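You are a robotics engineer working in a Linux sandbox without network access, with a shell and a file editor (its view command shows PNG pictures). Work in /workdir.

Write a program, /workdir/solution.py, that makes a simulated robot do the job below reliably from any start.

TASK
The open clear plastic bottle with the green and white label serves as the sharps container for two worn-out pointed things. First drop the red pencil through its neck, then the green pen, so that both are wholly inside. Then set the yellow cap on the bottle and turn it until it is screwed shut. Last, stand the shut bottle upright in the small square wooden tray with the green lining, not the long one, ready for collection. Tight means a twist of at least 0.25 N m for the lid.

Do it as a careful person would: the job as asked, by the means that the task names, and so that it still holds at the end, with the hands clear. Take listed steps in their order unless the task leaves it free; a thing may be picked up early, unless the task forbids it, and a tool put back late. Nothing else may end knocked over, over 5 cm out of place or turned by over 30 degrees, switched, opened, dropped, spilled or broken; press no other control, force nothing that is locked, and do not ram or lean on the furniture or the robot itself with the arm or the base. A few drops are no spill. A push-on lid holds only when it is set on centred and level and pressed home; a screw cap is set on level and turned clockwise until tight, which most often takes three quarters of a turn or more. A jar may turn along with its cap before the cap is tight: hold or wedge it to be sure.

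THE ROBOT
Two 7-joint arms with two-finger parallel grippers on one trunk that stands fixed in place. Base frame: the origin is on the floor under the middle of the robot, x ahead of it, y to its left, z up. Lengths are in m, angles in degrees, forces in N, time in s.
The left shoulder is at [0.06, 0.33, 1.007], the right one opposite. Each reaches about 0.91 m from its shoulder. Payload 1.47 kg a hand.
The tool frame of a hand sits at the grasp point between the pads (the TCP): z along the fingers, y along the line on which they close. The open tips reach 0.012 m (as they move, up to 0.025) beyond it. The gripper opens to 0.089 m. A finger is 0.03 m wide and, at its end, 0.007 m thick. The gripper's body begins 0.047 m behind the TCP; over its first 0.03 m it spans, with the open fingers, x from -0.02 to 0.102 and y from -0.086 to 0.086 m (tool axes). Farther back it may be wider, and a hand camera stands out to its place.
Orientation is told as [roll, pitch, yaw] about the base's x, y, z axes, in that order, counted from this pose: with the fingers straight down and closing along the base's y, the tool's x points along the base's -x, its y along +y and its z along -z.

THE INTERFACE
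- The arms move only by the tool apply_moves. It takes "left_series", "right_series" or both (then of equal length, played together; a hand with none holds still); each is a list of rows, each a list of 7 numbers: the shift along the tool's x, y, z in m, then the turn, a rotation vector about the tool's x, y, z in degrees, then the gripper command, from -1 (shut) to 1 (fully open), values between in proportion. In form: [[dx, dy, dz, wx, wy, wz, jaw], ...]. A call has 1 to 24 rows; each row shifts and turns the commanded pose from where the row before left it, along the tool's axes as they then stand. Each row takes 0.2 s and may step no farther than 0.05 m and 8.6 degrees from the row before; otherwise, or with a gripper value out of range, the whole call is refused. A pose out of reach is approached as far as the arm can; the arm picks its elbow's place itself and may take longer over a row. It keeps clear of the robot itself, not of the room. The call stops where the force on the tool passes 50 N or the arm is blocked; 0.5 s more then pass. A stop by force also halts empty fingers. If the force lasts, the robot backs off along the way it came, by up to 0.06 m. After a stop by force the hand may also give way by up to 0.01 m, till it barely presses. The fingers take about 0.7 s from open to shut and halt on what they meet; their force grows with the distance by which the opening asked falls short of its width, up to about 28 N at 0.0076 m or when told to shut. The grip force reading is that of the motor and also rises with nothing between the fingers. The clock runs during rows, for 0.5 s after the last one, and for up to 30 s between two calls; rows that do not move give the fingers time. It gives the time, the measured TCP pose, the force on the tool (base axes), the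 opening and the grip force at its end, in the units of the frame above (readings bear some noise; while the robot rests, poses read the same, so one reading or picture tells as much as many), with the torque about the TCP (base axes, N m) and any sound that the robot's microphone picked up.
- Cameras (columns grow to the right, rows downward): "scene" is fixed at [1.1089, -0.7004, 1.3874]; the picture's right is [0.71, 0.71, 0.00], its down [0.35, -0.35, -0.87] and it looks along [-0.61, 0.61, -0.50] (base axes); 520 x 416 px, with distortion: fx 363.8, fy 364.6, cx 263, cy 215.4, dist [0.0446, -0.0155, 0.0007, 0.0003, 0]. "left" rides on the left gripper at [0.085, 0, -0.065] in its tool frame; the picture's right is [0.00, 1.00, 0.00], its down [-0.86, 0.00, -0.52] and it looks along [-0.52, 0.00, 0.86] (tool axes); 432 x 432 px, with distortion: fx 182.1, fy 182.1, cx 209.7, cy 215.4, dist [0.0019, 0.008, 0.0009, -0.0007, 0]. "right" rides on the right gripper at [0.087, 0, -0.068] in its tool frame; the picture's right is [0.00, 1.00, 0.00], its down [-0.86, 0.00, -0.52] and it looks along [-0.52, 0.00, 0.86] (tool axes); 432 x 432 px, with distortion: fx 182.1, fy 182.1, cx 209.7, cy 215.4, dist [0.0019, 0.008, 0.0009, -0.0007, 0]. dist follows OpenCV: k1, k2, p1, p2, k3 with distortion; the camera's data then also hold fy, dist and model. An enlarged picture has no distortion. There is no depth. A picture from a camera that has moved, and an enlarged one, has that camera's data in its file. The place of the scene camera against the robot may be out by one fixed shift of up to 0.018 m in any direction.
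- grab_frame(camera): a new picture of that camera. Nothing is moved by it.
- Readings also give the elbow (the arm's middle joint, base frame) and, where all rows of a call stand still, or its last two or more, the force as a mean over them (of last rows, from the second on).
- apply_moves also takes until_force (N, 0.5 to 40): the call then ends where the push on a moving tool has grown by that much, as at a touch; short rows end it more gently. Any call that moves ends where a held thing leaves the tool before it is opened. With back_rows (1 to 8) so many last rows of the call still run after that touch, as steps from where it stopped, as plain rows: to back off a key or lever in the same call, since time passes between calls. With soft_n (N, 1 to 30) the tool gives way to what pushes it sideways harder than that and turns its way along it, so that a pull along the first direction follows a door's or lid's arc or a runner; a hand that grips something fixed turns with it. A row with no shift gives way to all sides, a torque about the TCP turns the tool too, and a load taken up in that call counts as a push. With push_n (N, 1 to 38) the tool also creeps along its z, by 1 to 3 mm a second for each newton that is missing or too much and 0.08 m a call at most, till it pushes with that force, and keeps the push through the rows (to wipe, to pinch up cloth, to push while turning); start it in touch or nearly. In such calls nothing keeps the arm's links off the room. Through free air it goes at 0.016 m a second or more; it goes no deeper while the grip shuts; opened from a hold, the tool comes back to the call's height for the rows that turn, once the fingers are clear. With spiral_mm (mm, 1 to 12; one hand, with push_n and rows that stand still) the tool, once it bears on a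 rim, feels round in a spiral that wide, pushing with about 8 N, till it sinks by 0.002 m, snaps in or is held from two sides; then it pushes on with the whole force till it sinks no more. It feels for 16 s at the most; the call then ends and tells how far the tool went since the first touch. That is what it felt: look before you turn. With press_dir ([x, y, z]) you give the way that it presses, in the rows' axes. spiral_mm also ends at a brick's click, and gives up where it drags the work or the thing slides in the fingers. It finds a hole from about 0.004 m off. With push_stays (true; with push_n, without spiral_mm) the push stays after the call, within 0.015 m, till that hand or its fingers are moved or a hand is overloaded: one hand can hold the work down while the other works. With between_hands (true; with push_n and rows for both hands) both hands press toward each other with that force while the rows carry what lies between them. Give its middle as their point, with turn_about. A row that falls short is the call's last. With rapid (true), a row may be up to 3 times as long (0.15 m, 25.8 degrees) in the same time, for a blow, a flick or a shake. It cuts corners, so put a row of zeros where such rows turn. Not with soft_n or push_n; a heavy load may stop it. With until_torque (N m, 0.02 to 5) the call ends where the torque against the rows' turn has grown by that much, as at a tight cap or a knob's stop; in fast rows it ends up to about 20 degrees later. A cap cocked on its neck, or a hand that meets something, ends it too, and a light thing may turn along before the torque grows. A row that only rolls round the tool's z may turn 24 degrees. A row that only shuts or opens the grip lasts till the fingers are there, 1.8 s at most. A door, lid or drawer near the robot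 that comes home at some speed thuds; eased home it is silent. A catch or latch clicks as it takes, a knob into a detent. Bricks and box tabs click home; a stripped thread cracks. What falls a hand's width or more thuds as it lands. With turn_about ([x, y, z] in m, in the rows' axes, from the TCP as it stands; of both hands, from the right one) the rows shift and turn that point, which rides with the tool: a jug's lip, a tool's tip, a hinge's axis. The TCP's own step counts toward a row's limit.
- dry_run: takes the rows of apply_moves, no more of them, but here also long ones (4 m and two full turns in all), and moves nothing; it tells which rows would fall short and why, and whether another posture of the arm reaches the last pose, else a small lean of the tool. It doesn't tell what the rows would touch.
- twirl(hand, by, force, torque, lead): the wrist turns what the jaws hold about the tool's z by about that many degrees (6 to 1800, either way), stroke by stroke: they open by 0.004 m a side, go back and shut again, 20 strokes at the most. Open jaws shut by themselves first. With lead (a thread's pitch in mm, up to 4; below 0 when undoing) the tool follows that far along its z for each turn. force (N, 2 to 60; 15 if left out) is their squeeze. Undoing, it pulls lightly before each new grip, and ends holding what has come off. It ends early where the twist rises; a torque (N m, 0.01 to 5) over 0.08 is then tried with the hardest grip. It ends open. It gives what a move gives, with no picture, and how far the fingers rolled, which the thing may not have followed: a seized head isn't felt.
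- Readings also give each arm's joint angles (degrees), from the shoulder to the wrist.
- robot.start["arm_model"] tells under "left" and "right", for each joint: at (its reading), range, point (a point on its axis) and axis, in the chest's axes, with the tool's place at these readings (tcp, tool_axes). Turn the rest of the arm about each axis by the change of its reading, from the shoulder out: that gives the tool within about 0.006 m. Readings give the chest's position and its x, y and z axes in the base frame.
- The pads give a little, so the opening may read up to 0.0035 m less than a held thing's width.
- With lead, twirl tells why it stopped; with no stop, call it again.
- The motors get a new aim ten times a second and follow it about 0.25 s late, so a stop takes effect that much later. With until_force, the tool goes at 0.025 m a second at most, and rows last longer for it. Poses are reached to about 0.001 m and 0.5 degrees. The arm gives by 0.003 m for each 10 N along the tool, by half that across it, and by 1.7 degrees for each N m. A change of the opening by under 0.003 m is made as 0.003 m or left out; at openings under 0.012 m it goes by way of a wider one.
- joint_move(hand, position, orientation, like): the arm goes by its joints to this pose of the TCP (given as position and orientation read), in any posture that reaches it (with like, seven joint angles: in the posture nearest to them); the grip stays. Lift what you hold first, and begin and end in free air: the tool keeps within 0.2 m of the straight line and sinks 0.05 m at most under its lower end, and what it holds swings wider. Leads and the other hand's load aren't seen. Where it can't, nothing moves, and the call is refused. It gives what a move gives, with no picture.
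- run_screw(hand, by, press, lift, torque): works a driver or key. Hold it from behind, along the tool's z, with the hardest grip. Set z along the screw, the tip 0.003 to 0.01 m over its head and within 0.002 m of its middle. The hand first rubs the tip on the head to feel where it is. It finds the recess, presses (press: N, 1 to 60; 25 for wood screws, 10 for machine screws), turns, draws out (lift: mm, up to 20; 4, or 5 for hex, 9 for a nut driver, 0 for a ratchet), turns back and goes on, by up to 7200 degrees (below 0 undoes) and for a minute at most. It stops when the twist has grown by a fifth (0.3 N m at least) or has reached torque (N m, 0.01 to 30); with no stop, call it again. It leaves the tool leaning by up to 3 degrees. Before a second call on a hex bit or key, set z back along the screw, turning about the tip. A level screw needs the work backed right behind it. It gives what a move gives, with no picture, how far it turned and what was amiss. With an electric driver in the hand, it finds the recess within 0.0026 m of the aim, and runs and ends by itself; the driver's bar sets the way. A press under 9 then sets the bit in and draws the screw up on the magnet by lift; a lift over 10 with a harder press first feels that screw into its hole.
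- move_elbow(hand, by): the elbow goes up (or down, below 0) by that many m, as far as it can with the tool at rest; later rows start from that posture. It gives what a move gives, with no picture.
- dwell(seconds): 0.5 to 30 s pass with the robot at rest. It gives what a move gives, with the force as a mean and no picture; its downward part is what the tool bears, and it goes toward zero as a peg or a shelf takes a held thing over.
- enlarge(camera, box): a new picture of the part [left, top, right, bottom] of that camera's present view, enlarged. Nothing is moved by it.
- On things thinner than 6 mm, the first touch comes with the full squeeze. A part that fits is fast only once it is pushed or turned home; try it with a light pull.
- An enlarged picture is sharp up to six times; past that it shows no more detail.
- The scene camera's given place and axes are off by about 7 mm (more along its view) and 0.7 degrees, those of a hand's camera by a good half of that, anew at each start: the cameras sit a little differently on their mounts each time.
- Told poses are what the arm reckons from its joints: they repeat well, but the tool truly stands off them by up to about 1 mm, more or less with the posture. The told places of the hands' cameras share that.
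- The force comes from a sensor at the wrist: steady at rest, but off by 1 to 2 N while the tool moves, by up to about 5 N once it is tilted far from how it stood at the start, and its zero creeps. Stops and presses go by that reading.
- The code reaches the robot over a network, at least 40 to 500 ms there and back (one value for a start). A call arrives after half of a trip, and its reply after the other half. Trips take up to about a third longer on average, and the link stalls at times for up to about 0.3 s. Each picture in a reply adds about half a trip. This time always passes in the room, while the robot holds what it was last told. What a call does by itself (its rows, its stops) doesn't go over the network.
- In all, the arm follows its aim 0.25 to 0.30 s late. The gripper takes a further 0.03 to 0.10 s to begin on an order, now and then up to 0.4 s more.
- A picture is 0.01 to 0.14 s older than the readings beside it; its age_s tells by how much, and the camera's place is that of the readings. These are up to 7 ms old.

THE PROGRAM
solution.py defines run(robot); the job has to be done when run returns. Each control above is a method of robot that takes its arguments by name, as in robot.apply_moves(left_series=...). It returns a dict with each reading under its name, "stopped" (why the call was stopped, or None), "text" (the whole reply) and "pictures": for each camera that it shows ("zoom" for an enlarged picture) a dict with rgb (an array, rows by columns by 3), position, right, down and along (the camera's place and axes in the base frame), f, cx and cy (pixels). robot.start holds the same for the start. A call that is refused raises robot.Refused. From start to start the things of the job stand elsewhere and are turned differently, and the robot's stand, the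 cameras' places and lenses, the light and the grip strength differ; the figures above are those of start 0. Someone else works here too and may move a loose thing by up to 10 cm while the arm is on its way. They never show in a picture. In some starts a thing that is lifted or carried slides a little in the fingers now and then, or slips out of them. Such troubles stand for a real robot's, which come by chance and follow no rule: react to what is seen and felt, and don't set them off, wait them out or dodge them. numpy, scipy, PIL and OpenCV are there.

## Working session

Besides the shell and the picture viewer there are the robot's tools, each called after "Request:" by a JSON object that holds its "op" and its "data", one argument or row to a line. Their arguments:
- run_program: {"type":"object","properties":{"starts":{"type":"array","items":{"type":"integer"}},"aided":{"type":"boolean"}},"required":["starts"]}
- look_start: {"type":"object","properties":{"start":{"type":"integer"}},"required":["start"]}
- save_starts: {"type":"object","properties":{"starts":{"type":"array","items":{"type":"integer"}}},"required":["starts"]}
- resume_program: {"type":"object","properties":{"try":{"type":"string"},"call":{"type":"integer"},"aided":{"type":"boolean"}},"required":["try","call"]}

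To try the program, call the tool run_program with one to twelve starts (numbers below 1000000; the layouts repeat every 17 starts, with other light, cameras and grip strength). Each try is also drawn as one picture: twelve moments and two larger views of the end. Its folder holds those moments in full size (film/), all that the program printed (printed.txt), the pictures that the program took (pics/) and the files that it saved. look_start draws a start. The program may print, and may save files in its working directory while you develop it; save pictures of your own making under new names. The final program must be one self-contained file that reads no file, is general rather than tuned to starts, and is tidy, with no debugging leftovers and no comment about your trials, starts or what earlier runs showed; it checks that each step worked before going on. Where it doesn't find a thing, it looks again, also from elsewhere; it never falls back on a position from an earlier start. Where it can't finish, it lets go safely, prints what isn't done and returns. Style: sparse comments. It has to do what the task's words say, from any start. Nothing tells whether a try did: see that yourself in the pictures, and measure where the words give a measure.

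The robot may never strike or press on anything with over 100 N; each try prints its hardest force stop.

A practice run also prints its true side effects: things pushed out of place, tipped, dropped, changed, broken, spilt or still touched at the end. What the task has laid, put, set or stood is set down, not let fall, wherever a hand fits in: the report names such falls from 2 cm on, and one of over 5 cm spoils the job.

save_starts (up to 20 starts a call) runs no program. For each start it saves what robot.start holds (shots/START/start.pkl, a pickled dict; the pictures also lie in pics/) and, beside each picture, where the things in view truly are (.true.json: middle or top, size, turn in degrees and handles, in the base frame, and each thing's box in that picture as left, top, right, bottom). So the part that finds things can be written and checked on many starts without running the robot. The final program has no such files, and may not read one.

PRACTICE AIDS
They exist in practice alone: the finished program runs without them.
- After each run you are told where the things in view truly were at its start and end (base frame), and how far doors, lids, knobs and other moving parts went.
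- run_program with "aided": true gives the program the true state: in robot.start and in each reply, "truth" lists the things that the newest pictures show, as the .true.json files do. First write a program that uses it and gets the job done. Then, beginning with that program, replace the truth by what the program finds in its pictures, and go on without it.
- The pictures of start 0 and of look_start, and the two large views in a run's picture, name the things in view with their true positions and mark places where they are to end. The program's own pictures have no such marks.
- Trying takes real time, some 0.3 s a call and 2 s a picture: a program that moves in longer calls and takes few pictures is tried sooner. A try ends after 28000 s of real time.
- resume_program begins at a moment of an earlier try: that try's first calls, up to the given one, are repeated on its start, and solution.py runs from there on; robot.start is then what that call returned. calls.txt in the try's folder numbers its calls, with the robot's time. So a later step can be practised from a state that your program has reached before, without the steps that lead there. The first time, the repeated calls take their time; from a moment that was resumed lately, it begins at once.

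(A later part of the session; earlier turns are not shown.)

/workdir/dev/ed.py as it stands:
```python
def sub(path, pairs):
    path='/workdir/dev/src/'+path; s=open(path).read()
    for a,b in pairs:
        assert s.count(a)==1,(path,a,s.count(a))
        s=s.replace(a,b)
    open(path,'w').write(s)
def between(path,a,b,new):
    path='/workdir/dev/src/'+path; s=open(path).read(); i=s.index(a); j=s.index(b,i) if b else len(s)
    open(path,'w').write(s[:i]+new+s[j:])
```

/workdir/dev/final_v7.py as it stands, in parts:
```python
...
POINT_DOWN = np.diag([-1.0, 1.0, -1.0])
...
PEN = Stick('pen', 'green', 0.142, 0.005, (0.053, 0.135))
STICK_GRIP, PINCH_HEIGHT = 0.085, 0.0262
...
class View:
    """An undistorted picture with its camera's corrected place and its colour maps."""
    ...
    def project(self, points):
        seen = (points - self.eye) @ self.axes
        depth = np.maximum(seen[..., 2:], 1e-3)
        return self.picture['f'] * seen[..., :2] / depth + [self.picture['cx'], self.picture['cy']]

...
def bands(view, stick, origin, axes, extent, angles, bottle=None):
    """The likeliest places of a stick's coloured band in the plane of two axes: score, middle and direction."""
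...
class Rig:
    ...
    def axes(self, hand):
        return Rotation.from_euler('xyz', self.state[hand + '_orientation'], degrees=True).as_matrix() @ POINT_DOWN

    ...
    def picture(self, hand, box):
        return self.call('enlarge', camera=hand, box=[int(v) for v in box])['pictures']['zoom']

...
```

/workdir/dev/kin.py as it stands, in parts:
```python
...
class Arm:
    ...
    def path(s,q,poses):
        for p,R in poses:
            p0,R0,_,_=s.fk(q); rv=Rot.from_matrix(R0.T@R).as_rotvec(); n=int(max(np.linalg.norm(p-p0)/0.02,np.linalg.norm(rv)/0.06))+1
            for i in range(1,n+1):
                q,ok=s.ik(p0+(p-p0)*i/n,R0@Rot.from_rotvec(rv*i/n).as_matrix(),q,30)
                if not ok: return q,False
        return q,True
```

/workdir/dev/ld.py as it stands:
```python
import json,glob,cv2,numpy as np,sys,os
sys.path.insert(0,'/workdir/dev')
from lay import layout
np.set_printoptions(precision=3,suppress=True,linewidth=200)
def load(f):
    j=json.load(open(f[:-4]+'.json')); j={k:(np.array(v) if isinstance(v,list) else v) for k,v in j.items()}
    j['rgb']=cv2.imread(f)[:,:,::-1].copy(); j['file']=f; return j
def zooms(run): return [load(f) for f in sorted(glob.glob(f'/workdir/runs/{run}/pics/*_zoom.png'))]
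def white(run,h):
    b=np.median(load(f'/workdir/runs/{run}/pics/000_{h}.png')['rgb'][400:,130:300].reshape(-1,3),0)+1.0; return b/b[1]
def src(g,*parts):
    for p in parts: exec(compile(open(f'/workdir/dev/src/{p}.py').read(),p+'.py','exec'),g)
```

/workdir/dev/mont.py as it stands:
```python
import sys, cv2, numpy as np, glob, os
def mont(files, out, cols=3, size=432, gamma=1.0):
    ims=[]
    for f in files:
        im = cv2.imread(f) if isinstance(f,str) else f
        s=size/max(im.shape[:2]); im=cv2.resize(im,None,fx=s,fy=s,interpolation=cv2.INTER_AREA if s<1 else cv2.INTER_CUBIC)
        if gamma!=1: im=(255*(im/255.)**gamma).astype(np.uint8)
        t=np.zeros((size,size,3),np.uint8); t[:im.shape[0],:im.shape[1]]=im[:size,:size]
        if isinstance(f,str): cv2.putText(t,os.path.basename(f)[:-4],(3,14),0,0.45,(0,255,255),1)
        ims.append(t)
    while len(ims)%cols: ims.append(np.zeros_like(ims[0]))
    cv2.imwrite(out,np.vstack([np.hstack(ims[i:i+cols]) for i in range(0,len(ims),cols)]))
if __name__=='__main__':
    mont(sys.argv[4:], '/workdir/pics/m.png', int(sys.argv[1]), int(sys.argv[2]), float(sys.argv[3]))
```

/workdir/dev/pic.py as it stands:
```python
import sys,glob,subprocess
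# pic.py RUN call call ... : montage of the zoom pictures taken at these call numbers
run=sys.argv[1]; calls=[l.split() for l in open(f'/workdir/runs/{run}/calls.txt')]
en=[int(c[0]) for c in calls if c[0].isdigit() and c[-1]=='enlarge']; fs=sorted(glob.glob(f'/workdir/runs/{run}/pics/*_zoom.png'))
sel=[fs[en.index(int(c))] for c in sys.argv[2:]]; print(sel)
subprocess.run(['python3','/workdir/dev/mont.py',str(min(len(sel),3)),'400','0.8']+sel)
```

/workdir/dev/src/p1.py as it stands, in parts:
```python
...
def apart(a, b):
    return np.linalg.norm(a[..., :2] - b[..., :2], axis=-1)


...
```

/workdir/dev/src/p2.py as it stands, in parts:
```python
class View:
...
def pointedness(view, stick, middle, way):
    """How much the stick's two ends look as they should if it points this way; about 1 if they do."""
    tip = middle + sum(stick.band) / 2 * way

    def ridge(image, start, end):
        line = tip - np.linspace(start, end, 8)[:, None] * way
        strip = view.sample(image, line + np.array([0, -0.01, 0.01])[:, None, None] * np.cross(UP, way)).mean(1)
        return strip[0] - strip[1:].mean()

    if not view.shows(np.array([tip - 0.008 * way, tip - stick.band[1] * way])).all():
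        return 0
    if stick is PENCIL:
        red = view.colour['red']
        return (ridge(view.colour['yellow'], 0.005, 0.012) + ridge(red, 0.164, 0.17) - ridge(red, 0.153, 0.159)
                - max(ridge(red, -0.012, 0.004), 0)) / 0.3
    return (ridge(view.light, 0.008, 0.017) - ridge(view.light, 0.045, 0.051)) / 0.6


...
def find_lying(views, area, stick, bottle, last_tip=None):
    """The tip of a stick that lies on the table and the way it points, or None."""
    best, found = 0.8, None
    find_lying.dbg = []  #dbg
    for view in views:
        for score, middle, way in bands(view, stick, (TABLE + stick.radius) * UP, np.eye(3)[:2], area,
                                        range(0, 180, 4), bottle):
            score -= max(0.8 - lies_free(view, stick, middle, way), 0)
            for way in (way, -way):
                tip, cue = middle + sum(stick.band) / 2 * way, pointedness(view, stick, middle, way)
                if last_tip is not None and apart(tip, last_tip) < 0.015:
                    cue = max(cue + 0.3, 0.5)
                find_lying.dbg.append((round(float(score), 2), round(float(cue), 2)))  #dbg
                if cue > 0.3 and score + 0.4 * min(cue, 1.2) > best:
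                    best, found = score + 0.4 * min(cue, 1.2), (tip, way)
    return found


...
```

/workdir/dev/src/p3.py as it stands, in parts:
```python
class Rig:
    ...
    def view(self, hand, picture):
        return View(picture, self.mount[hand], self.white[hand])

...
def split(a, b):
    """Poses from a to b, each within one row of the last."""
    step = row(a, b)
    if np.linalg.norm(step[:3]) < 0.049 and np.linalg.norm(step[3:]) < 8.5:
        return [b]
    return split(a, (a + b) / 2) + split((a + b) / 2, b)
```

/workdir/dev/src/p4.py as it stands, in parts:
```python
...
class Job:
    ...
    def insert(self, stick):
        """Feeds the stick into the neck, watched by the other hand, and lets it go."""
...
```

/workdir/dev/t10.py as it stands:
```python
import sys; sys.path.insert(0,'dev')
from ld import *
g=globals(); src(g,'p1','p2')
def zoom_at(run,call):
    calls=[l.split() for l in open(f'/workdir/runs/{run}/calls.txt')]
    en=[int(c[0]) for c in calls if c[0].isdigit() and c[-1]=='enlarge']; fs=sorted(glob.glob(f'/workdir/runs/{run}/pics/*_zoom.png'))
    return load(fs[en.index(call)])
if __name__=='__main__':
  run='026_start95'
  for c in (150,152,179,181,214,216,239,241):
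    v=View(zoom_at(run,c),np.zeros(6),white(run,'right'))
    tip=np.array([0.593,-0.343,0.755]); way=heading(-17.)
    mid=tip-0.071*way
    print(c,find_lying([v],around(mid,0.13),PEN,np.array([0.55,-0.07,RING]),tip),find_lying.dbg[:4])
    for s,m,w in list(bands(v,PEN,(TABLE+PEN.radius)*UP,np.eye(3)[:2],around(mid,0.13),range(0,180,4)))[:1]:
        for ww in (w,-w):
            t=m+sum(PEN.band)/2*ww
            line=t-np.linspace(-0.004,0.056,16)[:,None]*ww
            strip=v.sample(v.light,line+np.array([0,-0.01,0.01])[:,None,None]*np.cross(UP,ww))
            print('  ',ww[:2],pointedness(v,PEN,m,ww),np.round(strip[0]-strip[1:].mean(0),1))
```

```bash
cd /workdir; python3 - <<'E'
import sys; sys.path.insert(0,'dev')
from ed import *
sub('p2.py',[("""    return (ridge(view.light, 0.008, 0.017) - ridge(view.light, 0.045, 0.051)) / 0.6
""","""    light = view.light
    return (ridge(light, 0.008, 0.017) - max(ridge(light, 0.024, 0.04), ridge(light, 0.045, 0.051))) / 0.6
"""),
("""            for way in (way, -way):
                tip, cue = middle + sum(stick.band) / 2 * way, pointedness(view, stick, middle, way)
                if last_tip is not None and apart(tip, last_tip) < 0.015:
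                    cue = max(cue + 0.3, 0.5)
""","""            ends = [(middle + sum(stick.band) / 2 * w, w) for w in (way, -way)]
            known = [end for end in ends if last_tip is not None and apart(end[0], last_tip) < 0.015]
            for tip, way in known or ends:
                cue = max(pointedness(view, stick, middle, way), 0.5 * len(known))
""")])
E
awk '{printf "%s:%s:%s ",$1,$2,substr($4,1,1)}' runs/026_start99/calls.txt | fold -w 200; ls runs/026_start99/film; cat runs/026_start99/printed.txt
```

```text
1:2.6:a 2:2.9:e 3:3.5:e 4:4.1:e 5:4.7:e 6:7.3:a 7:7.7:e 8:8.3:e 9:8.9:e 10:9.5:e 11:16.4:a 12:21.6:a 13:24.9:a 14:25.3:e 15:26.9:a 16:27.2:e 17:30.4:a 18:31.7:a 19:32.1:e 20:35.0:a 21:35.4:e 22:38.1:a
 23:43.2:a 24:47.4:a 25:49.3:a 26:49.6:e 27:51.5:a 28:52.0:e 29:53.7:a 30:55.6:a 31:56.9:a 32:58.2:a 33:60.3:a 34:61.4:a 35:63.7:a 36:65.3:a 37:69.8:a 38:74.8:a 39:79.7:a 40:81.6:a 41:82.0:e 42:82.6:e
 43:83.2:e 44:83.8:e 45:86.0:a 46:86.3:e 47:86.9:e 48:87.5:e 49:88.1:e 50:95.0:a 51:97.5:a 52:97.9:e 53:99.5:a 54:99.8:e 55:102.6:a 56:107.5:a 57:111.7:a 58:113.7:a 59:114.1:e 60:116.2:a 61:116.6:e 62
:118.9:a 63:121.3:a 64:122.6:a 65:124.1:a 66:125.7:a 67:126.8:a 68:130.5:a 69:133.2:a 70:133.6:e 71:136.2:a 72:139.7:a 73:140.2:e 74:145.4:a 75:150.4:a 76:151.5:a 77:153.8:a 78:155.1:a 79:157.1:a 80:1
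58.4:a 81:160.6:a 82:162.1:a 83:163.8:a 84:165.2:a 85:167.9:a 86:172.8:a 87:177.8:a 88:179.2:a 89:179.7:e 90:180.3:e 91:189.4:a 92:190.8:a 93:191.2:e 94:193.9:a 95:197.0:a 96:199.0:a 97:199.4:e 98:201
.3:a 99:201.7:e 100:203.1:a 101:204.8:a 102:206.1:a 103:207.4:a 104:209.1:a 105:210.5:a 106:213.8:a 107:216.5:a 108:217.6:a 109:220.3:a 110:221.9:a 111:226.6:a 112:231.6:a 113:236.5:a 114:238.7:a 115:
239.2:e 116:239.7:e 117:240.3:e 118:240.9:e 119:243.0:a 120:243.4:e 121:244.0:e 122:244.6:e 123:245.2:e 124:252.8:a 125:257.7:a 126:262.1:a 127:262.5:e 128:265.8:a 129:267.1:a 130:267.5:e 131:269.1:a 
132:269.4:e 133:273.5:a 134:273.9:e 135:277.3:a 136:282.4:a 137:284.3:a 138:284.8:e 139:286.8:a 140:287.2:e 141:288.6:a 142:290.5:a 143:291.9:a 144:293.4:a 145:296.4:a 146:300.5:a 147:304.1:a 148:307.
2:a 149:307.6:e 150:310.3:a 151:312.2:a 152:312.6:e 153:317.8:a 154:322.0:a 155:323.6:a 156:324.9:a 157:326.0:a 158:327.5:a 159:328.6:a 160:329.7:a 161:330.1:e 162:330.7:e 163:331.2:e 164:331.8:e 165:
334.1:a 166:334.5:e 167:335.0:e 168:335.6:e 169:336.1:e 170:338.4:a 171:338.8:e 172:339.4:e 173:340.1:e 174:340.6:e 175:356.9:a 176:358.4:a 177:360.2:a 178:361.9:a 179:363.2:a 180:364.9:a 181:366.4:a 
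182:366.8:e 183:367.4:e 184:368.0:e 185:368.6:e 186:371.4:a 187:371.8:e 188:372.4:e 189:373.1:e 190:373.6:e 191:377.7:a 192:378.1:e 193:378.6:e 194:379.3:e 195:379.9:e 196:384.0:a 197:384.4:e 198:384.
9:e 199:385.5:e 200:386.1:e 201:408.2:a 202:413.1:a 203:415.8:a 204:416.2:e 205:419.5:a 206:424.5:a 207:426.2:a 208:428.7:a 209:429.1:e 210:431.3:a 211:431.7:e 212:434.0:a 213:435.9:a 214:437.4:a 215:
438.9:a 216:442.1:a 217:445.4:a 218:448.7:a 219:452.5:a 220:452.9:e 221:455.6:a 222:458.9:a 223:459.3:e 224:464.5:a 225:469.4:a 226:470.9:a 227:473.1:a 228:474.4:a 229:476.4:a 230:477.7:a 231:479.7:a 
232:481.3:a 233:483.0:a 234:484.9:a 235:487.8:a 236:492.7:a 237:497.8:a 238:499.5:a 239:499.9:e 240:500.5:e 241:506.0:a 242:511.0:a 243:512.5:a 244:512.9:e 245:513.4:e 246:514.1:e 247:514.6:e 248:517.
0:a 249:517.4:e 250:518.0:e 251:518.5:e 252:519.1:e 253:523.1:a 254:528.0:a 255:529.7:a 256:530.1:e 257:531.6:a 258:533.4:a 259:534.7:a 260:536.8:a 261:539.3:a 262:542.1:a 263:543.6:a 264:545.1:a 265:
545.5:e 266:548.7:a 267:549.8:a 268:554.7:a 269:558.5:a 270:563.5:a 271:566.4:a 272:566.7:e 273:569.2:a 274:570.6:a 275:571.0:e 276:573.3:a 277:574.6:a 278:575.0:e 279:577.2:a 280:578.5:a 281:580.8:a 
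282:585.8:a 283:589.4:a 284:591.0:a 285:591.4:e 286:593.7:a 287:595.6:a 288:596.1:e 289:598.0:a 290:598.4:e 291:599.9:a 292:601.9:a 293:603.2:a 294:604.8:a 295:605.1:e 296:608.0:a 297:609.3:a 298:612.
2:a 299:619.1:a 300:624.8:a 301:626.3:a 302:627.4:a 303:628.5:a 304:629.7:a 305:631.0:a 306:632.3:a 307:633.6:a 308:635.1:a 309:640.3:a 310:641.5:a 311:643.1:a 312:648.1:a 313:650.5:a 314:650.8:e 315:
653.4:a 316:653.7:e 317:655.2:a 318:657.0:a 319:658.3:a 320:659.8:a 321:663.3:a 322:666.0:a 323:667.6:a 324:669.2:a 325:669.6:e 326:670.2:e 327:672.8:a 00_0s.png
01_27s.png
02_56s.png
03_86s.png
04_119s.png
05_154s.png
06_211s.png
07_267s.png
08_335s.png
09_431s.png
10_563s.png
11_673s.png
Could not drop the pencil in: stopped in row 5 (right hand): the held thing left the tool.
Could not drop the pen in: stopped in row 9 (right hand): the held thing left the tool.
Could not drop the pen in: the pen did not enter the neck.
Could not drop the pen in: stopped in row 4 (left hand): the force on the tool passed its limit at 57 N (the readings are from after the stop) (hand on the other arm).
The cap is tight at 0.40 N m.
```

View /workdir/runs/026_start99/film.png

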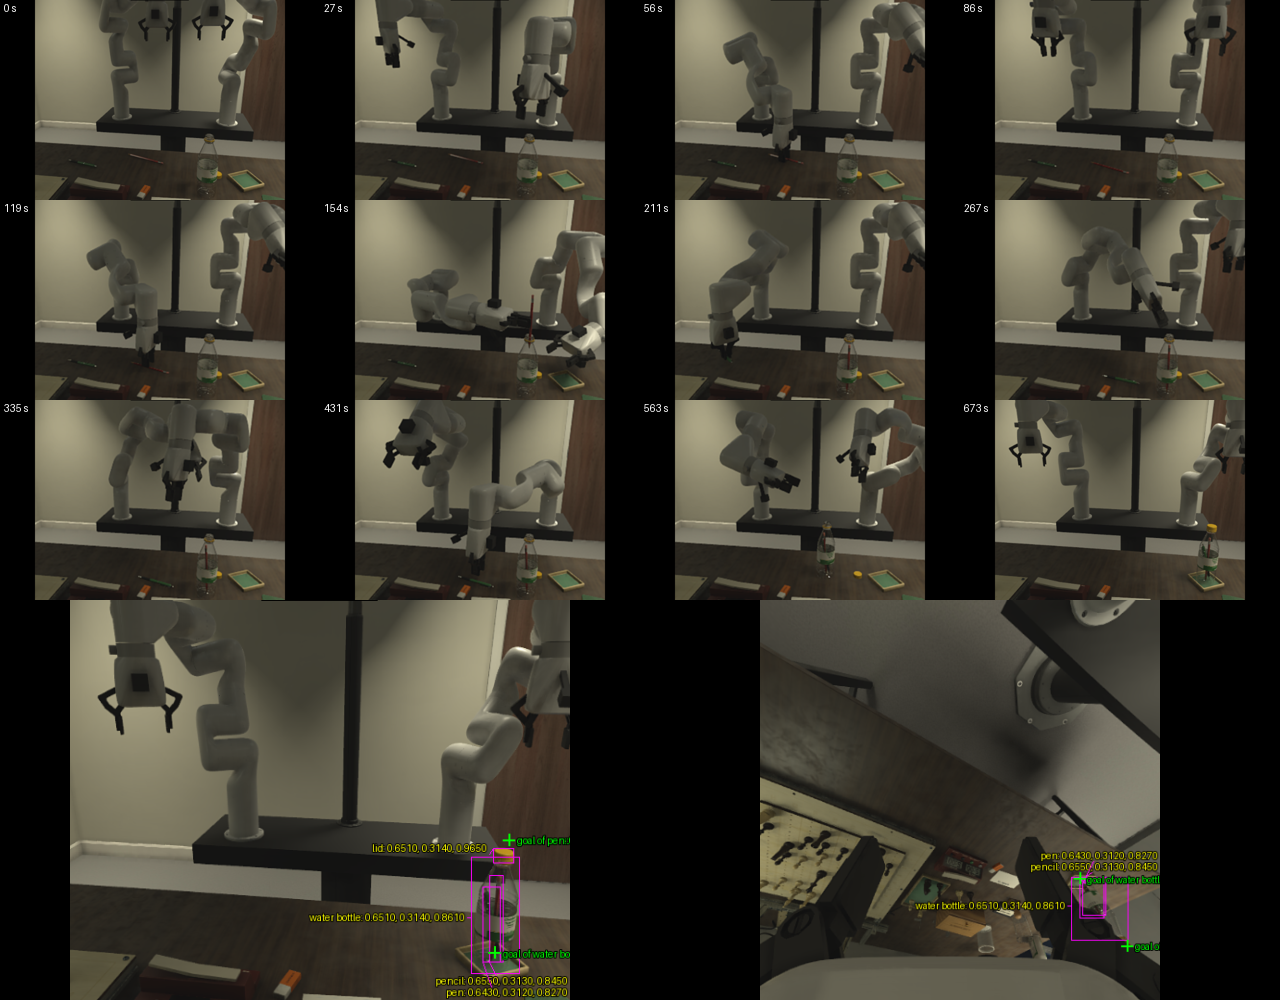

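```bash
cd /workdir; ls runs/026_start99/pics/*.png | xargs -n1 basename | sed 's/.png//' | tr '\n' ' ' | fold -w 220
```

```text
000_left 000_right 000_scene 002_zoom 003_zoom 004_zoom 005_zoom 008_zoom 009_zoom 010_zoom 011_zoom 017_zoom 020_zoom 023_zoom 026_zoom 034_zoom 036_zoom 053_zoom 054_zoom 055_zoom 056_zoom 059_zoom 060_zoom 061_zoom 06
2_zoom 066_zoom 068_zoom 075_zoom 077_zoom 089_zoom 092_zoom 112_zoom 113_zoom 117_zoom 121_zoom 124_zoom 143_zoom 144_zoom 145_zoom 146_zoom 148_zoom 149_zoom 150_zoom 151_zoom 156_zoom 160_zoom 162_zoom 164_zoom 169_zo
om 171_zoom 181_zoom 184_zoom 194_zoom 195_zoom 196_zoom 197_zoom 199_zoom 200_zoom 202_zoom 203_zoom 205_zoom 206_zoom 207_zoom 208_zoom 217_zoom 218_zoom 219_zoom 220_zoom 222_zoom 223_zoom 224_zoom 225_zoom 228_zoom 2
29_zoom 230_zoom 231_zoom 233_zoom 234_zoom 235_zoom 236_zoom 241_zoom 246_zoom 249_zoom 258_zoom 262_zoom 279_zoom 280_zoom 285_zoom 286_zoom 287_zoom 288_zoom 290_zoom 291_zoom 292_zoom 293_zoom 297_zoom 307_zoom 315_z
oom 318_zoom 321_zoom 328_zoom 332_zoom 334_zoom 339_zoom 359_zoom 361_zoom 371_zoom 372_zoom 
```

```bash
cd /workdir; cat > solution.py <<'E'
def run(robot):
    s = robot.start
    print('\n'.join(l for l in s['text'].split('\n') if not l.startswith(('chest', 'left_ft', 'right_ft')))[:1300])
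    robot.grab_frame(camera='scene')
E
python3 dev/pic.py 026_start99 149 152
```

```text
['/workdir/runs/026_start99/pics/181_zoom.png', '/workdir/runs/026_start99/pics/184_zoom.png']
```

View /workdir/pics/m.png

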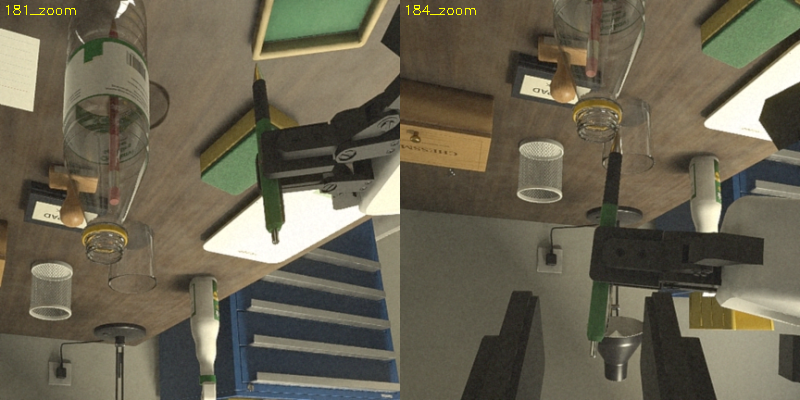

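Request:
{"op": "resume_program", "data": {
  "try": "026_start99",
  "call": 151
}}

```text
start 99: the program ran to its end; ended at 313 s after 1 calls; force stops 0; side effects: pen is still touched; picture: runs/027_start99/film.png
truly, at the start (base frame, m): pencil middle [0.553, -0.075, 0.754], turned -108.0 degrees; water bottle middle [0.732, 0.171, 0.856], turned 126.0 degrees; pen middle [0.623, -0.323, 0.755], turned -102.0 degrees; weighing tray top [0.651, 0.315, 0.755], turned 118.0 degrees
truly, at the end (base frame, m): pencil middle [0.728, 0.169, 0.84], turned 64.0 degrees; water bottle middle [0.732, 0.17, 0.857], turned 127.0 degrees; pen middle [0.73, 0.177, 1.03], turned 122.0 degrees; weighing tray top [0.651, 0.315, 0.755], turned 118.0 degrees; lid middle [0.63, 0.22, 0.756], turned -90.0 degrees; weighing tray middle [0.651, 0.315, 0.758], turned 118.0 degrees; rubber stamp middle [0.92, 0.19, 0.789], turned -80.0 degrees; score card middle [0.81, 0.06, 0.75], turned -86.0 degrees; sponge middle [0.8, 0.365, 0.766]; eraser middle [0.765, -0.035, 0.756], turned -15.0 degrees; ink pad lid middle [0.989, 0.195, 0.769], turned to -0.0 degrees (shut 0.0, open 130.0); ink pad middle [0.989, 0.195, 0.757], turned -90.0 degrees; kitchen scale tare button middle [0.814, 0.465, 0.769], slid to -0.0 (shut 0.0, open 0.002); clock minutes button middle [0.771, -0.109, 0.771], slid to -0.0 (shut 0.0, open 0.003); tumbler middle [1.03, 0.32, 0.796], turned -90.0 degrees; black queen middle [0.975, -0.02, 0.788], turned -90.0 degrees
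truly, parts that move: clock rocker turns from -6 (shut) to 6 (open) degrees: -6 at the start, -6 to -6 on the way, -6 at the end; ink pad lid turns from 0 (shut) to 130 (open) degrees: -0 at the start, -0 to -0 on the way, -0 at the end; battery lid turns from 0 (shut) to 88 (open) degrees: -0 at the start, -0 to -0 on the way, -0 at the end; battery lid catch slides from 0 (shut) to 9 (open) mm: 0 at the start, 0 to 0 on the way, 0 at the end; kitchen scale tare button slides from 0 (shut) to 2 (open) mm: -0 at the start, -0 to -0 on the way, -0 at the end; clock minutes button slides from 0 (shut) to 3 (open) mm: -0 at the start, -0 to -0 on the way, -0 at the end
time: 312.2
left_position: [0.7201, 0.1918, 1.0451]
left_orientation: [0.2, -83.7, -58.4]
left_wrist_force: [-0.2, -0.8, 0.7]
left_finger_gap: 0.0099
left_grasp_force: 27.9
left_joint angles: [-0.3, 22.6, -4.5, 103.6, 103.0, 65.3, 52.8]
left_elbow: [0.2209, 0.3351, 1.2569]
right_position: [0.6096, 0.1278, 1.1016]
right_orientation: [-0.3, -45.9, 19.6]
right_wrist_force: [0.8, 0.5, -0.1]
right_finger_gap: 0.0299
right_grasp_force: 0.1
right_joint angles: [-113.5, -21.1, 151.5, 89.9, -15.0, 29.4, -145.7]
right_elbow: [0.1419, -0.2041, 1.2638]
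left joints allow a turn about the tool's z of: [230.0, -120.0]
stopped in row 5 (left hand): the force on the tool changed by as much as was asked; the commanded pose now lies on the row's line, as far along as the tool got
```

Request:
{"op": "resume_program", "data": {
  "try": "026_start99",
  "call": 154
}}

```text
start 99: the program ran to its end; ended at 323 s after 1 calls; force stops 0; side effects: pen is still touched; picture: runs/028_start99/film.png
truly, at the start (base frame, m): pencil middle [0.553, -0.075, 0.754], turned -108.0 degrees; water bottle middle [0.732, 0.171, 0.856], turned 126.0 degrees; pen middle [0.623, -0.323, 0.755], turned -102.0 degrees; weighing tray top [0.651, 0.315, 0.755], turned 118.0 degrees
truly, at the end (base frame, m): pencil middle [0.728, 0.169, 0.84], turned 65.0 degrees; water bottle middle [0.732, 0.17, 0.856], turned 127.0 degrees; pen middle [0.687, 0.009, 1.032], turned -102.0 degrees; weighing tray top [0.651, 0.315, 0.755], turned 118.0 degrees; eraser middle [0.765, -0.035, 0.756], turned -15.0 degrees; clock minutes button middle [0.771, -0.109, 0.771], slid to -0.0 (shut 0.0, open 0.003); score card middle [0.81, 0.06, 0.75], turned -86.0 degrees; clock rocker middle [0.819, -0.17, 0.813], turned to -6.0 degrees (shut -6.0, open 6.0); lid middle [0.63, 0.22, 0.756], turned -90.0 degrees; chess clock middle [0.813, -0.17, 0.779], turned -90.0 degrees; battery lid middle [0.86, -0.17, 0.778], turned to -0.0 degrees (shut 0.0, open 88.0); clock power switch middle [0.771, -0.235, 0.772], slid to 0.014 (shut 0.0, open 0.014); weighing tray middle [0.651, 0.315, 0.758], turned 118.0 degrees; rubber stamp middle [0.92, 0.19, 0.789], turned -80.0 degrees; battery lid catch middle [0.866, -0.208, 0.781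], slid to 0.0 (shut 0.0, open 0.009); black queen middle [0.975, -0.02, 0.788], turned -90.0 degrees
truly, parts that move: ink pad lid turns from 0 (shut) to 130 (open) degrees: -0 at the start, -0 to -0 on the way, -0 at the end; kitchen scale tare button slides from 0 (shut) to 2 (open) mm: -0 at the start, -0 to -0 on the way, -0 at the end; clock minutes button slides from 0 (shut) to 3 (open) mm: -0 at the start, -0 to -0 on the way, -0 at the end; clock rocker turns from -6 (shut) to 6 (open) degrees: -6 at the start, -6 to -6 on the way, -6 at the end; battery lid turns from 0 (shut) to 88 (open) degrees: -0 at the start, -0 to -0 on the way, -0 at the end; clock power switch slides from 0 (shut) to 14 (open) mm: 14 at the start, 14 to 14 on the way, 14 at the end; battery lid catch slides from 0 (shut) to 9 (open) mm: 0 at the start, 0 to 0 on the way, 0 at the end
time: 322.0
left_position: [0.686, 0.0228, 1.0508]
left_orientation: [-12.4, 3.0, 78.1]
left_wrist_force: [0.0, -0.7, 0.0]
left_finger_gap: 0.0099
left_grasp_force: 27.9
left_joint angles: [24.7, 39.1, 2.8, 51.6, -2.1, 76.6, -74.6]
left_elbow: [0.2639, 0.2331, 1.2009]
left hand out of reach, approached as far as the arm can: row 16 (row 16: the arm would meet the other arm; short by 0.04 m and 4.0 degrees)
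right_position: [0.6095, 0.1278, 1.1016]
right_orientation: [-0.3, -45.9, 19.6]
right_wrist_force: [-0.1, 0.8, 0.0]
right_finger_gap: 0.0299
right_grasp_force: 0.1
right_joint angles: [-113.4, -21.1, 151.4, 89.9, -14.9, 29.4, -145.7]
right_elbow: [0.1419, -0.2041, 1.2638]
left joints allow a turn about the tool's z of: [110.0, 0.0]
```

```bash
cd /workdir; cat > solution.py <<'E'
def run(robot):
    s = robot.start
    print({k: v for k, v in s.items() if k.endswith(('position', 'orientation'))})
E
```

```text
(no output)
```

Request:
{"op": "resume_program", "data": {
  "try": "026_start99",
  "call": 148
}}

```text
start 99: the program ran to its end; ended at 307 s after 0 calls; force stops 0; side effects: pen is still touched; picture: runs/029_start99/film.png
truly, at the start (base frame, m): pencil middle [0.553, -0.075, 0.754], turned -108.0 degrees; water bottle middle [0.732, 0.171, 0.856], turned 126.0 degrees; pen middle [0.623, -0.323, 0.755], turned -102.0 degrees; weighing tray top [0.651, 0.315, 0.755], turned 118.0 degrees
truly, at the end (base frame, m): pencil middle [0.727, 0.174, 0.84], turned 9.0 degrees; water bottle middle [0.732, 0.17, 0.856], turned 127.0 degrees; pen middle [0.675, 0.266, 0.893], turned -68.0 degrees; weighing tray top [0.651, 0.315, 0.755], turned 118.0 degrees; weighing tray middle [0.651, 0.315, 0.758], turned 118.0 degrees; lid middle [0.63, 0.22, 0.756], turned -90.0 degrees; sponge middle [0.8, 0.365, 0.766]; rubber stamp middle [0.92, 0.19, 0.789], turned -80.0 degrees; score card middle [0.81, 0.06, 0.75], turned -86.0 degrees; ink pad lid middle [0.989, 0.195, 0.769], turned to -0.0 degrees (shut 0.0, open 130.0); kitchen scale middle [0.9, 0.52, 0.759], turned -90.0 degrees; eraser middle [0.765, -0.035, 0.756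], turned -15.0 degrees; ink pad middle [0.989, 0.195, 0.757], turned -90.0 degrees; tumbler middle [1.03, 0.32, 0.796], turned -90.0 degrees; clock minutes button middle [0.771, -0.109, 0.771], slid to -0.0 (shut 0.0, open 0.003)
truly, parts that move: clock rocker turns from -6 (shut) to 6 (open) degrees: -6 at the start, -6 to -6 on the way, -6 at the end; ink pad lid turns from 0 (shut) to 130 (open) degrees: -0 at the start, -0 to -0 on the way, -0 at the end; battery lid turns from 0 (shut) to 88 (open) degrees: -0 at the start, -0 to -0 on the way, -0 at the end; battery lid catch slides from 0 (shut) to 9 (open) mm: 0 at the start, 0 to 0 on the way, 0 at the end; clock minutes button slides from 0 (shut) to 3 (open) mm: -0 at the start, -0 to -0 on the way, -0 at the end
{'left_position': [0.6643, 0.2824, 0.9061], 'left_orientation': [-175.6, -89.9, 117.1], 'right_position': [0.6091, 0.128, 1.1016], 'right_orientation': [-0.3, -45.9, 19.7], 'chest position': [-0.0002, -0.0, 1.007]}
```

```bash
cd /workdir; cp dev/final_v7.py solution.py; cat > dev/t12.py <<'E'
import sys; sys.path.insert(0,'dev')
from t10 import *
run='026_start99'
v=View(zoom_at(run,149),np.zeros(6),white(run,'right'))
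origin=np.array([0.6643, 0.2824, 0.9061]); axes=Rotation.from_euler('xyz',[-175.6,-89.9,117.1],degrees=True).as_matrix()@POINT_DOWN
print(axes, 'true middle in tool', axes.T@(np.array([0.675,0.266,0.893])-origin), 'view dir', axes.T@(origin-v.eye))
stick=PEN; tip,way=np.array([STICK_GRIP,0,PINCH_HEIGHT-stick.radius]),np.array([1.,0,0])
centre=origin+axes@(tip-sum(stick.band)/2*way)
plane=np.array([axes@way,axes@np.cross(way,[0,1,0])])
im=cv2.resize(v.picture['rgb'][:,:,::-1],None,fx=2,fy=2,interpolation=cv2.INTER_CUBIC)
for found in bands(v,stick,centre,plane,[(-0.15,0.15),(-0.05,0.05)],range(-30,31,2)):
    middle,w=axes.T@(found[1]-origin),axes.T@found[2]
    pinched=middle-middle[0]/w[0]*w
    print(found[0],v.share,middle,w,pinched,middle+0.094*w)
    for t in (-0.041,0,0.041,0.094): cv2.circle(im,tuple((v.project(found[1]+t*found[2])*2+.5).astype(int)),3,(0,0,255),-1)
    break
g2=cv2.resize(np.clip(v.colour['green']*500+50,0,255).astype(np.uint8),None,fx=2,fy=2)
cv2.imwrite('pics/m.png',np.hstack([im[:600,300:800],np.dstack([g2]*3)[:600,300:800]]))
E
python3 dev/t12.py
```

```text
[[ 0.0008  0.8526  0.5225]
 [-0.0016  0.5225 -0.8526]
 [-1.     -0.0001  0.0017]] true middle in tool [0.0131 0.0006 0.0196] view dir [ 0.1802  0.2337 -0.0813]
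0.5974687 0.4074074074074074 [-0.0107 -0.      0.023 ] [0.9989 0.     0.0479] [ 0.     -0.      0.0235] [ 0.0832 -0.      0.0275]
```

View /workdir/pics/m.png

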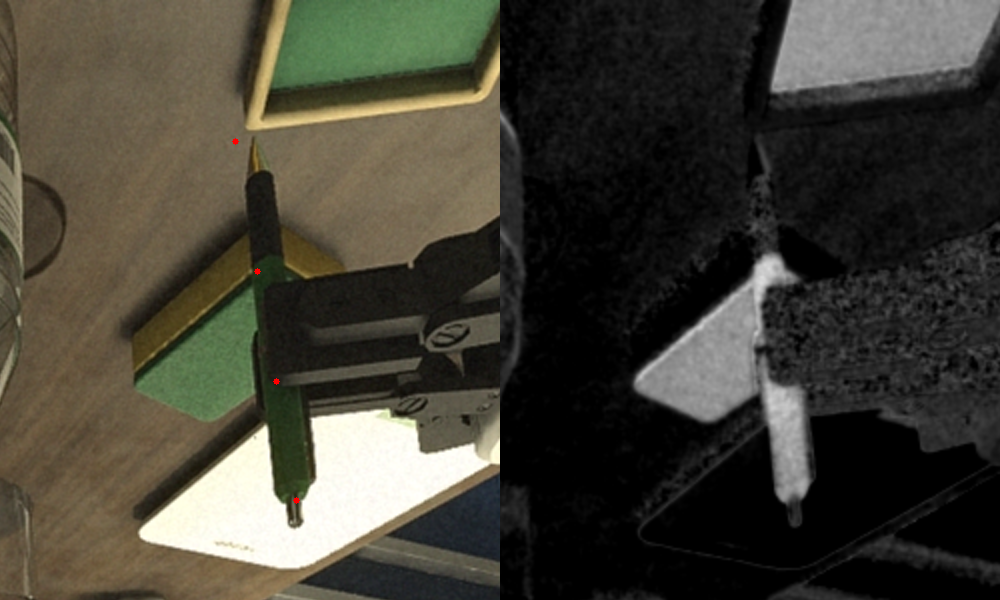

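```bash
cd /workdir; python3 - <<'E'
import glob,re,numpy as np
num=lambda s:[float(x) for x in re.findall(r'-?\d+\.\d*(?:e-?\d+)?',s)]
rows=[]
for f in sorted(glob.glob('/workdir/runs/0*/log.txt')):
    run=f.split('/')[-2]
    if int(run[:3])<15 or run[:3]=='021': continue
    held=[];name=None
    for l in open(f):
        if ' took pen' in l: name=l.split()[2]; held=[]
        if ' held ' in l and 'held cap' not in l and 'thing' not in l: held.append(num(l.split(' held ')[1]))
        if ' inserted ' in l and len(held)>=2:
            a,b=held[0],held[-1]; rows.append((run,name,a[0],a[1],a[4],b[0],b[1],b[4],num(l.split('inserted')[1])[0]))
A=np.array([r[2:] for r in rows]); print(len(A))
nom=np.array([0.0224 if r[1]=='pencil' else 0.0212 for r in rows])
np.set_printoptions(precision=4,suppress=True,linewidth=200)
for n,x in (('score1',A[:,0]),('share1',A[:,1]),('score2',A[:,3]),('share2',A[:,4]),('z1-nom',A[:,2]-nom),('z2-nom',A[:,5]-nom),('z1-z2',A[:,2]-A[:,5])): print(n,np.percentile(x,[0,5,25,50,75,95,100]))
for r,n in zip(rows,nom):
    if abs(r[4]-n)>0.0045 or abs(r[4]-r[7])>0.004 or r[3]<0.5: print(r[0],r[1],np.array(r[2:]))
E
```

```text
59
score1 [0.56  0.619 0.78  0.84  0.88  0.941 0.99 ]
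share1 [0.4815 0.5185 0.5741 0.6481 0.75   0.7981 0.8333]
score2 [0.29  0.41  0.58  0.66  0.77  0.811 0.9  ]
share2 [0.3333 0.4407 0.5556 0.6296 0.6852 0.7407 0.7778]
z1-nom [-0.0039 -0.0031 -0.0015 -0.0002  0.0011  0.0029  0.0052]
z2-nom [-0.0031 -0.0018 -0.0004  0.0005  0.0014  0.0031  0.0053]
z1-z2 [-0.0041 -0.003  -0.0014 -0.0007  0.0001  0.0017  0.0039]
019_start76 pen [ 0.88    0.5185  0.0224  0.54    0.463   0.0265 -0.0004]
019_start78 pen [ 0.88    0.4815  0.0222  0.6     0.5185  0.0229 -0.0001]
019_start81 pen [0.8    0.5926 0.0264 0.29   0.537  0.0225 0.0004]
```

```bash
cd /workdir; cat > solution.py <<'E'
def run(robot):
    s = robot.start
    print('\n'.join(l for l in s['text'].split('\n') if not l.startswith(('chest', 'left_ft', 'right_ft', 'left_grasp', 'right_grasp')) and 'joint' not in l and 'elbow' not in l)[:1300])
E
```

```text
(no output)
```

Request:
{"op": "resume_program", "data": {
  "try": "026_start99",
  "call": 157
}}

```text
start 99: the program ran to its end; ended at 326 s after 0 calls; force stops 0; side effects: pen is still touched; picture: runs/030_start99/film.png
truly, at the start (base frame, m): pencil middle [0.553, -0.075, 0.754], turned -108.0 degrees; water bottle middle [0.732, 0.171, 0.856], turned 126.0 degrees; pen middle [0.623, -0.323, 0.755], turned -102.0 degrees; weighing tray top [0.651, 0.315, 0.755], turned 118.0 degrees
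truly, at the end (base frame, m): pencil middle [0.728, 0.169, 0.84], turned 65.0 degrees; water bottle middle [0.732, 0.17, 0.856], turned 127.0 degrees; pen middle [0.687, 0.008, 1.02], turned -102.0 degrees; weighing tray top [0.651, 0.315, 0.755], turned 118.0 degrees; eraser middle [0.765, -0.035, 0.756], turned -15.0 degrees; clock minutes button middle [0.771, -0.109, 0.771], slid to -0.0 (shut 0.0, open 0.003); score card middle [0.81, 0.06, 0.75], turned -86.0 degrees; clock rocker middle [0.819, -0.17, 0.813], turned to -6.0 degrees (shut -6.0, open 6.0); lid middle [0.63, 0.22, 0.756], turned -90.0 degrees; chess clock middle [0.813, -0.17, 0.779], turned -90.0 degrees; battery lid middle [0.86, -0.17, 0.778], turned to -0.0 degrees (shut 0.0, open 88.0); clock power switch middle [0.771, -0.235, 0.772], slid to 0.014 (shut 0.0, open 0.014); rubber stamp middle [0.92, 0.19, 0.789], turned -80.0 degrees; battery lid catch middle [0.866, -0.208, 0.781], slid to 0.0 (shut 0.0, open 0.009); black queen middle [0.975, -0.02, 0.788], turned -90.0 degrees; weighing tray middle [0.651, 0.315, 0.758], turned 118.0 degrees
truly, parts that move: ink pad lid turns from 0 (shut) to 130 (open) degrees: -0 at the start, -0 to -0 on the way, -0 at the end; kitchen scale tare button slides from 0 (shut) to 2 (open) mm: -0 at the start, -0 to -0 on the way, -0 at the end; clock minutes button slides from 0 (shut) to 3 (open) mm: -0 at the start, -0 to -0 on the way, -0 at the end; clock rocker turns from -6 (shut) to 6 (open) degrees: -6 at the start, -6 to -6 on the way, -6 at the end; battery lid turns from 0 (shut) to 88 (open) degrees: -0 at the start, -0 to -0 on the way, -0 at the end; clock power switch slides from 0 (shut) to 14 (open) mm: 14 at the start, 14 to 14 on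 the way, 14 at the end; battery lid catch slides from 0 (shut) to 9 (open) mm: 0 at the start, 0 to 0 on the way, 0 at the end
time: 326.0
left_position: [0.6863, 0.0223, 1.039]
left_orientation: [-11.9, 3.2, 78.1]
left_wrist_force: [0.2, -0.5, -0.7]
left_finger_gap: 0.0099
right_position: [0.607, 0.1224, 1.1013]
right_orientation: [0.6, -45.5, 18.5]
right_wrist_force: [0.0, 0.7, -0.1]
right_finger_gap: 0.06
right hand out of reach, approached as far as the arm can: row 1 (row 1: the arm would meet the other arm; short by 0.033 m and 4.0 degrees)
```

Request:
{"op": "resume_program", "data": {
  "try": "026_start99",
  "call": 159
}}

```text
start 99: the program ran to its end; ended at 329 s after 0 calls; force stops 0; side effects: none; picture: runs/031_start99/film.png
truly, at the start (base frame, m): pencil middle [0.553, -0.075, 0.754], turned -108.0 degrees; water bottle middle [0.732, 0.171, 0.856], turned 126.0 degrees; pen middle [0.623, -0.323, 0.755], turned -102.0 degrees; weighing tray top [0.651, 0.315, 0.755], turned 118.0 degrees
truly, at the end (base frame, m): pencil middle [0.728, 0.169, 0.84], turned 65.0 degrees; water bottle middle [0.732, 0.17, 0.856], turned 127.0 degrees; pen middle [0.701, -0.008, 0.755], turned -106.0 degrees; weighing tray top [0.651, 0.315, 0.755], turned 118.0 degrees; eraser middle [0.765, -0.035, 0.756], turned -15.0 degrees; clock minutes button middle [0.771, -0.109, 0.771], slid to -0.0 (shut 0.0, open 0.003); score card middle [0.81, 0.06, 0.75], turned -86.0 degrees; clock rocker middle [0.819, -0.17, 0.813], turned to -6.0 degrees (shut -6.0, open 6.0); clock start button middle [0.771, -0.148, 0.771], slid to -0.0 (shut 0.0, open 0.003); lid middle [0.63, 0.22, 0.756], turned -90.0 degrees; clock reset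 button middle [0.771, -0.187, 0.771], slid to -0.0 (shut 0.0, open 0.003); chess clock middle [0.813, -0.17, 0.779], turned -90.0 degrees; battery lid middle [0.86, -0.17, 0.778], turned to -0.0 degrees (shut 0.0, open 88.0); rubber stamp middle [0.92, 0.19, 0.789], turned -80.0 degrees; battery lid catch middle [0.866, -0.208, 0.781], slid to 0.0 (shut 0.0, open 0.009); black queen middle [0.975, -0.02, 0.788], turned -90.0 degrees
truly, parts that move: clock minutes button slides from 0 (shut) to 3 (open) mm: -0 at the start, -0 to -0 on the way, -0 at the end; clock rocker turns from -6 (shut) to 6 (open) degrees: -6 at the start, -6 to -6 on the way, -6 at the end; clock start button slides from 0 (shut) to 3 (open) mm: -0 at the start, -0 to -0 on the way, -0 at the end; clock reset button slides from 0 (shut) to 3 (open) mm: -0 at the start, -0 to -0 on the way, -0 at the end; battery lid turns from 0 (shut) to 88 (open) degrees: -0 at the start, -0 to -0 on the way, -0 at the end; battery lid catch slides from 0 (shut) to 9 (open) mm: 0 at the start, 0 to 0 on the way, 0 at the end
time: 328.6
left_position: [0.685, 0.0243, 1.0396]
left_orientation: [-11.9, 3.2, 78.1]
left_wrist_force: [0.3, -0.8, -0.2]
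left_finger_gap: 0.0397
left hand out of reach, approached as far as the arm can: row 1 (row 1: the arm would meet the other arm; short by 0.036 m and 3.0 degrees)
right_position: [0.6073, 0.1223, 1.1016]
right_orientation: [0.6, -45.6, 18.5]
right_wrist_force: [-0.1, 0.7, 0.0]
right_finger_gap: 0.06
```

```bash
cd /workdir; cp dev/final_v7.py solution.py
```

```text
(no output)
```

```bash
cd /workdir; grep -l "other arm" runs/0*/log.txt; grep -c SHORT runs/01[2-9]*/log.txt runs/02*/log.txt | grep -v ":0"; grep -h -A14 SHORT runs/01[2-9]*/log.txt runs/02*/log.txt | grep -i "reach" | cut -c1-200 | head; grep -h "TROUBLE" runs/01[2-9]*/log.txt runs/02*/log.txt | sed 's/^[^ ]* TROUBLE //; s/row [0-9]*/row N/' | sort | uniq -c | sort -rn; echo; grep -h " roll \| took pen" runs/01[5-9]*/log.txt | grep -A1 "took pen" | grep roll | awk '{print $3}' | sort | uniq -c
```

```text
     13 drop the pencil in the pencil was not found
     12 drop the pen in stopped in row N (right hand): the held thing left the tool
     11 drop the pencil in stopped in row N (right hand): the held thing left the tool
      9 stand the bottle in the tray the tray was no longer where it had been seen
      8 drop the pencil in the pencil is not in the fingers
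      8 drop the pen in the pen is not in the fingers
      6 screw the cap on the bottle was no longer where it had been seen
      6 drop the pencil in the right arm could not reach its place
      6 drop the pencil in the bottle was no longer where it had been seen
      6 drop the pen in the pen was not found
      6 drop the pen in the pen was no longer where it had been seen
      4 drop the pencil in the pencil was no longer where it had been seen
      2 stand the bottle in the tray the tray has been moved
      2 screw the cap on stopped in row N (left hand): the held thing left the tool
      1 stand the bottle in the tray the bottle was no longer where it had been seen
      1 stand the bottle in the tray the bottle did not come down at the height of its place
      1 screw the cap on the cap did not go over the neck
      1 drop the pen in the pen was not seen in the fingers

      1 left
     65 right
```

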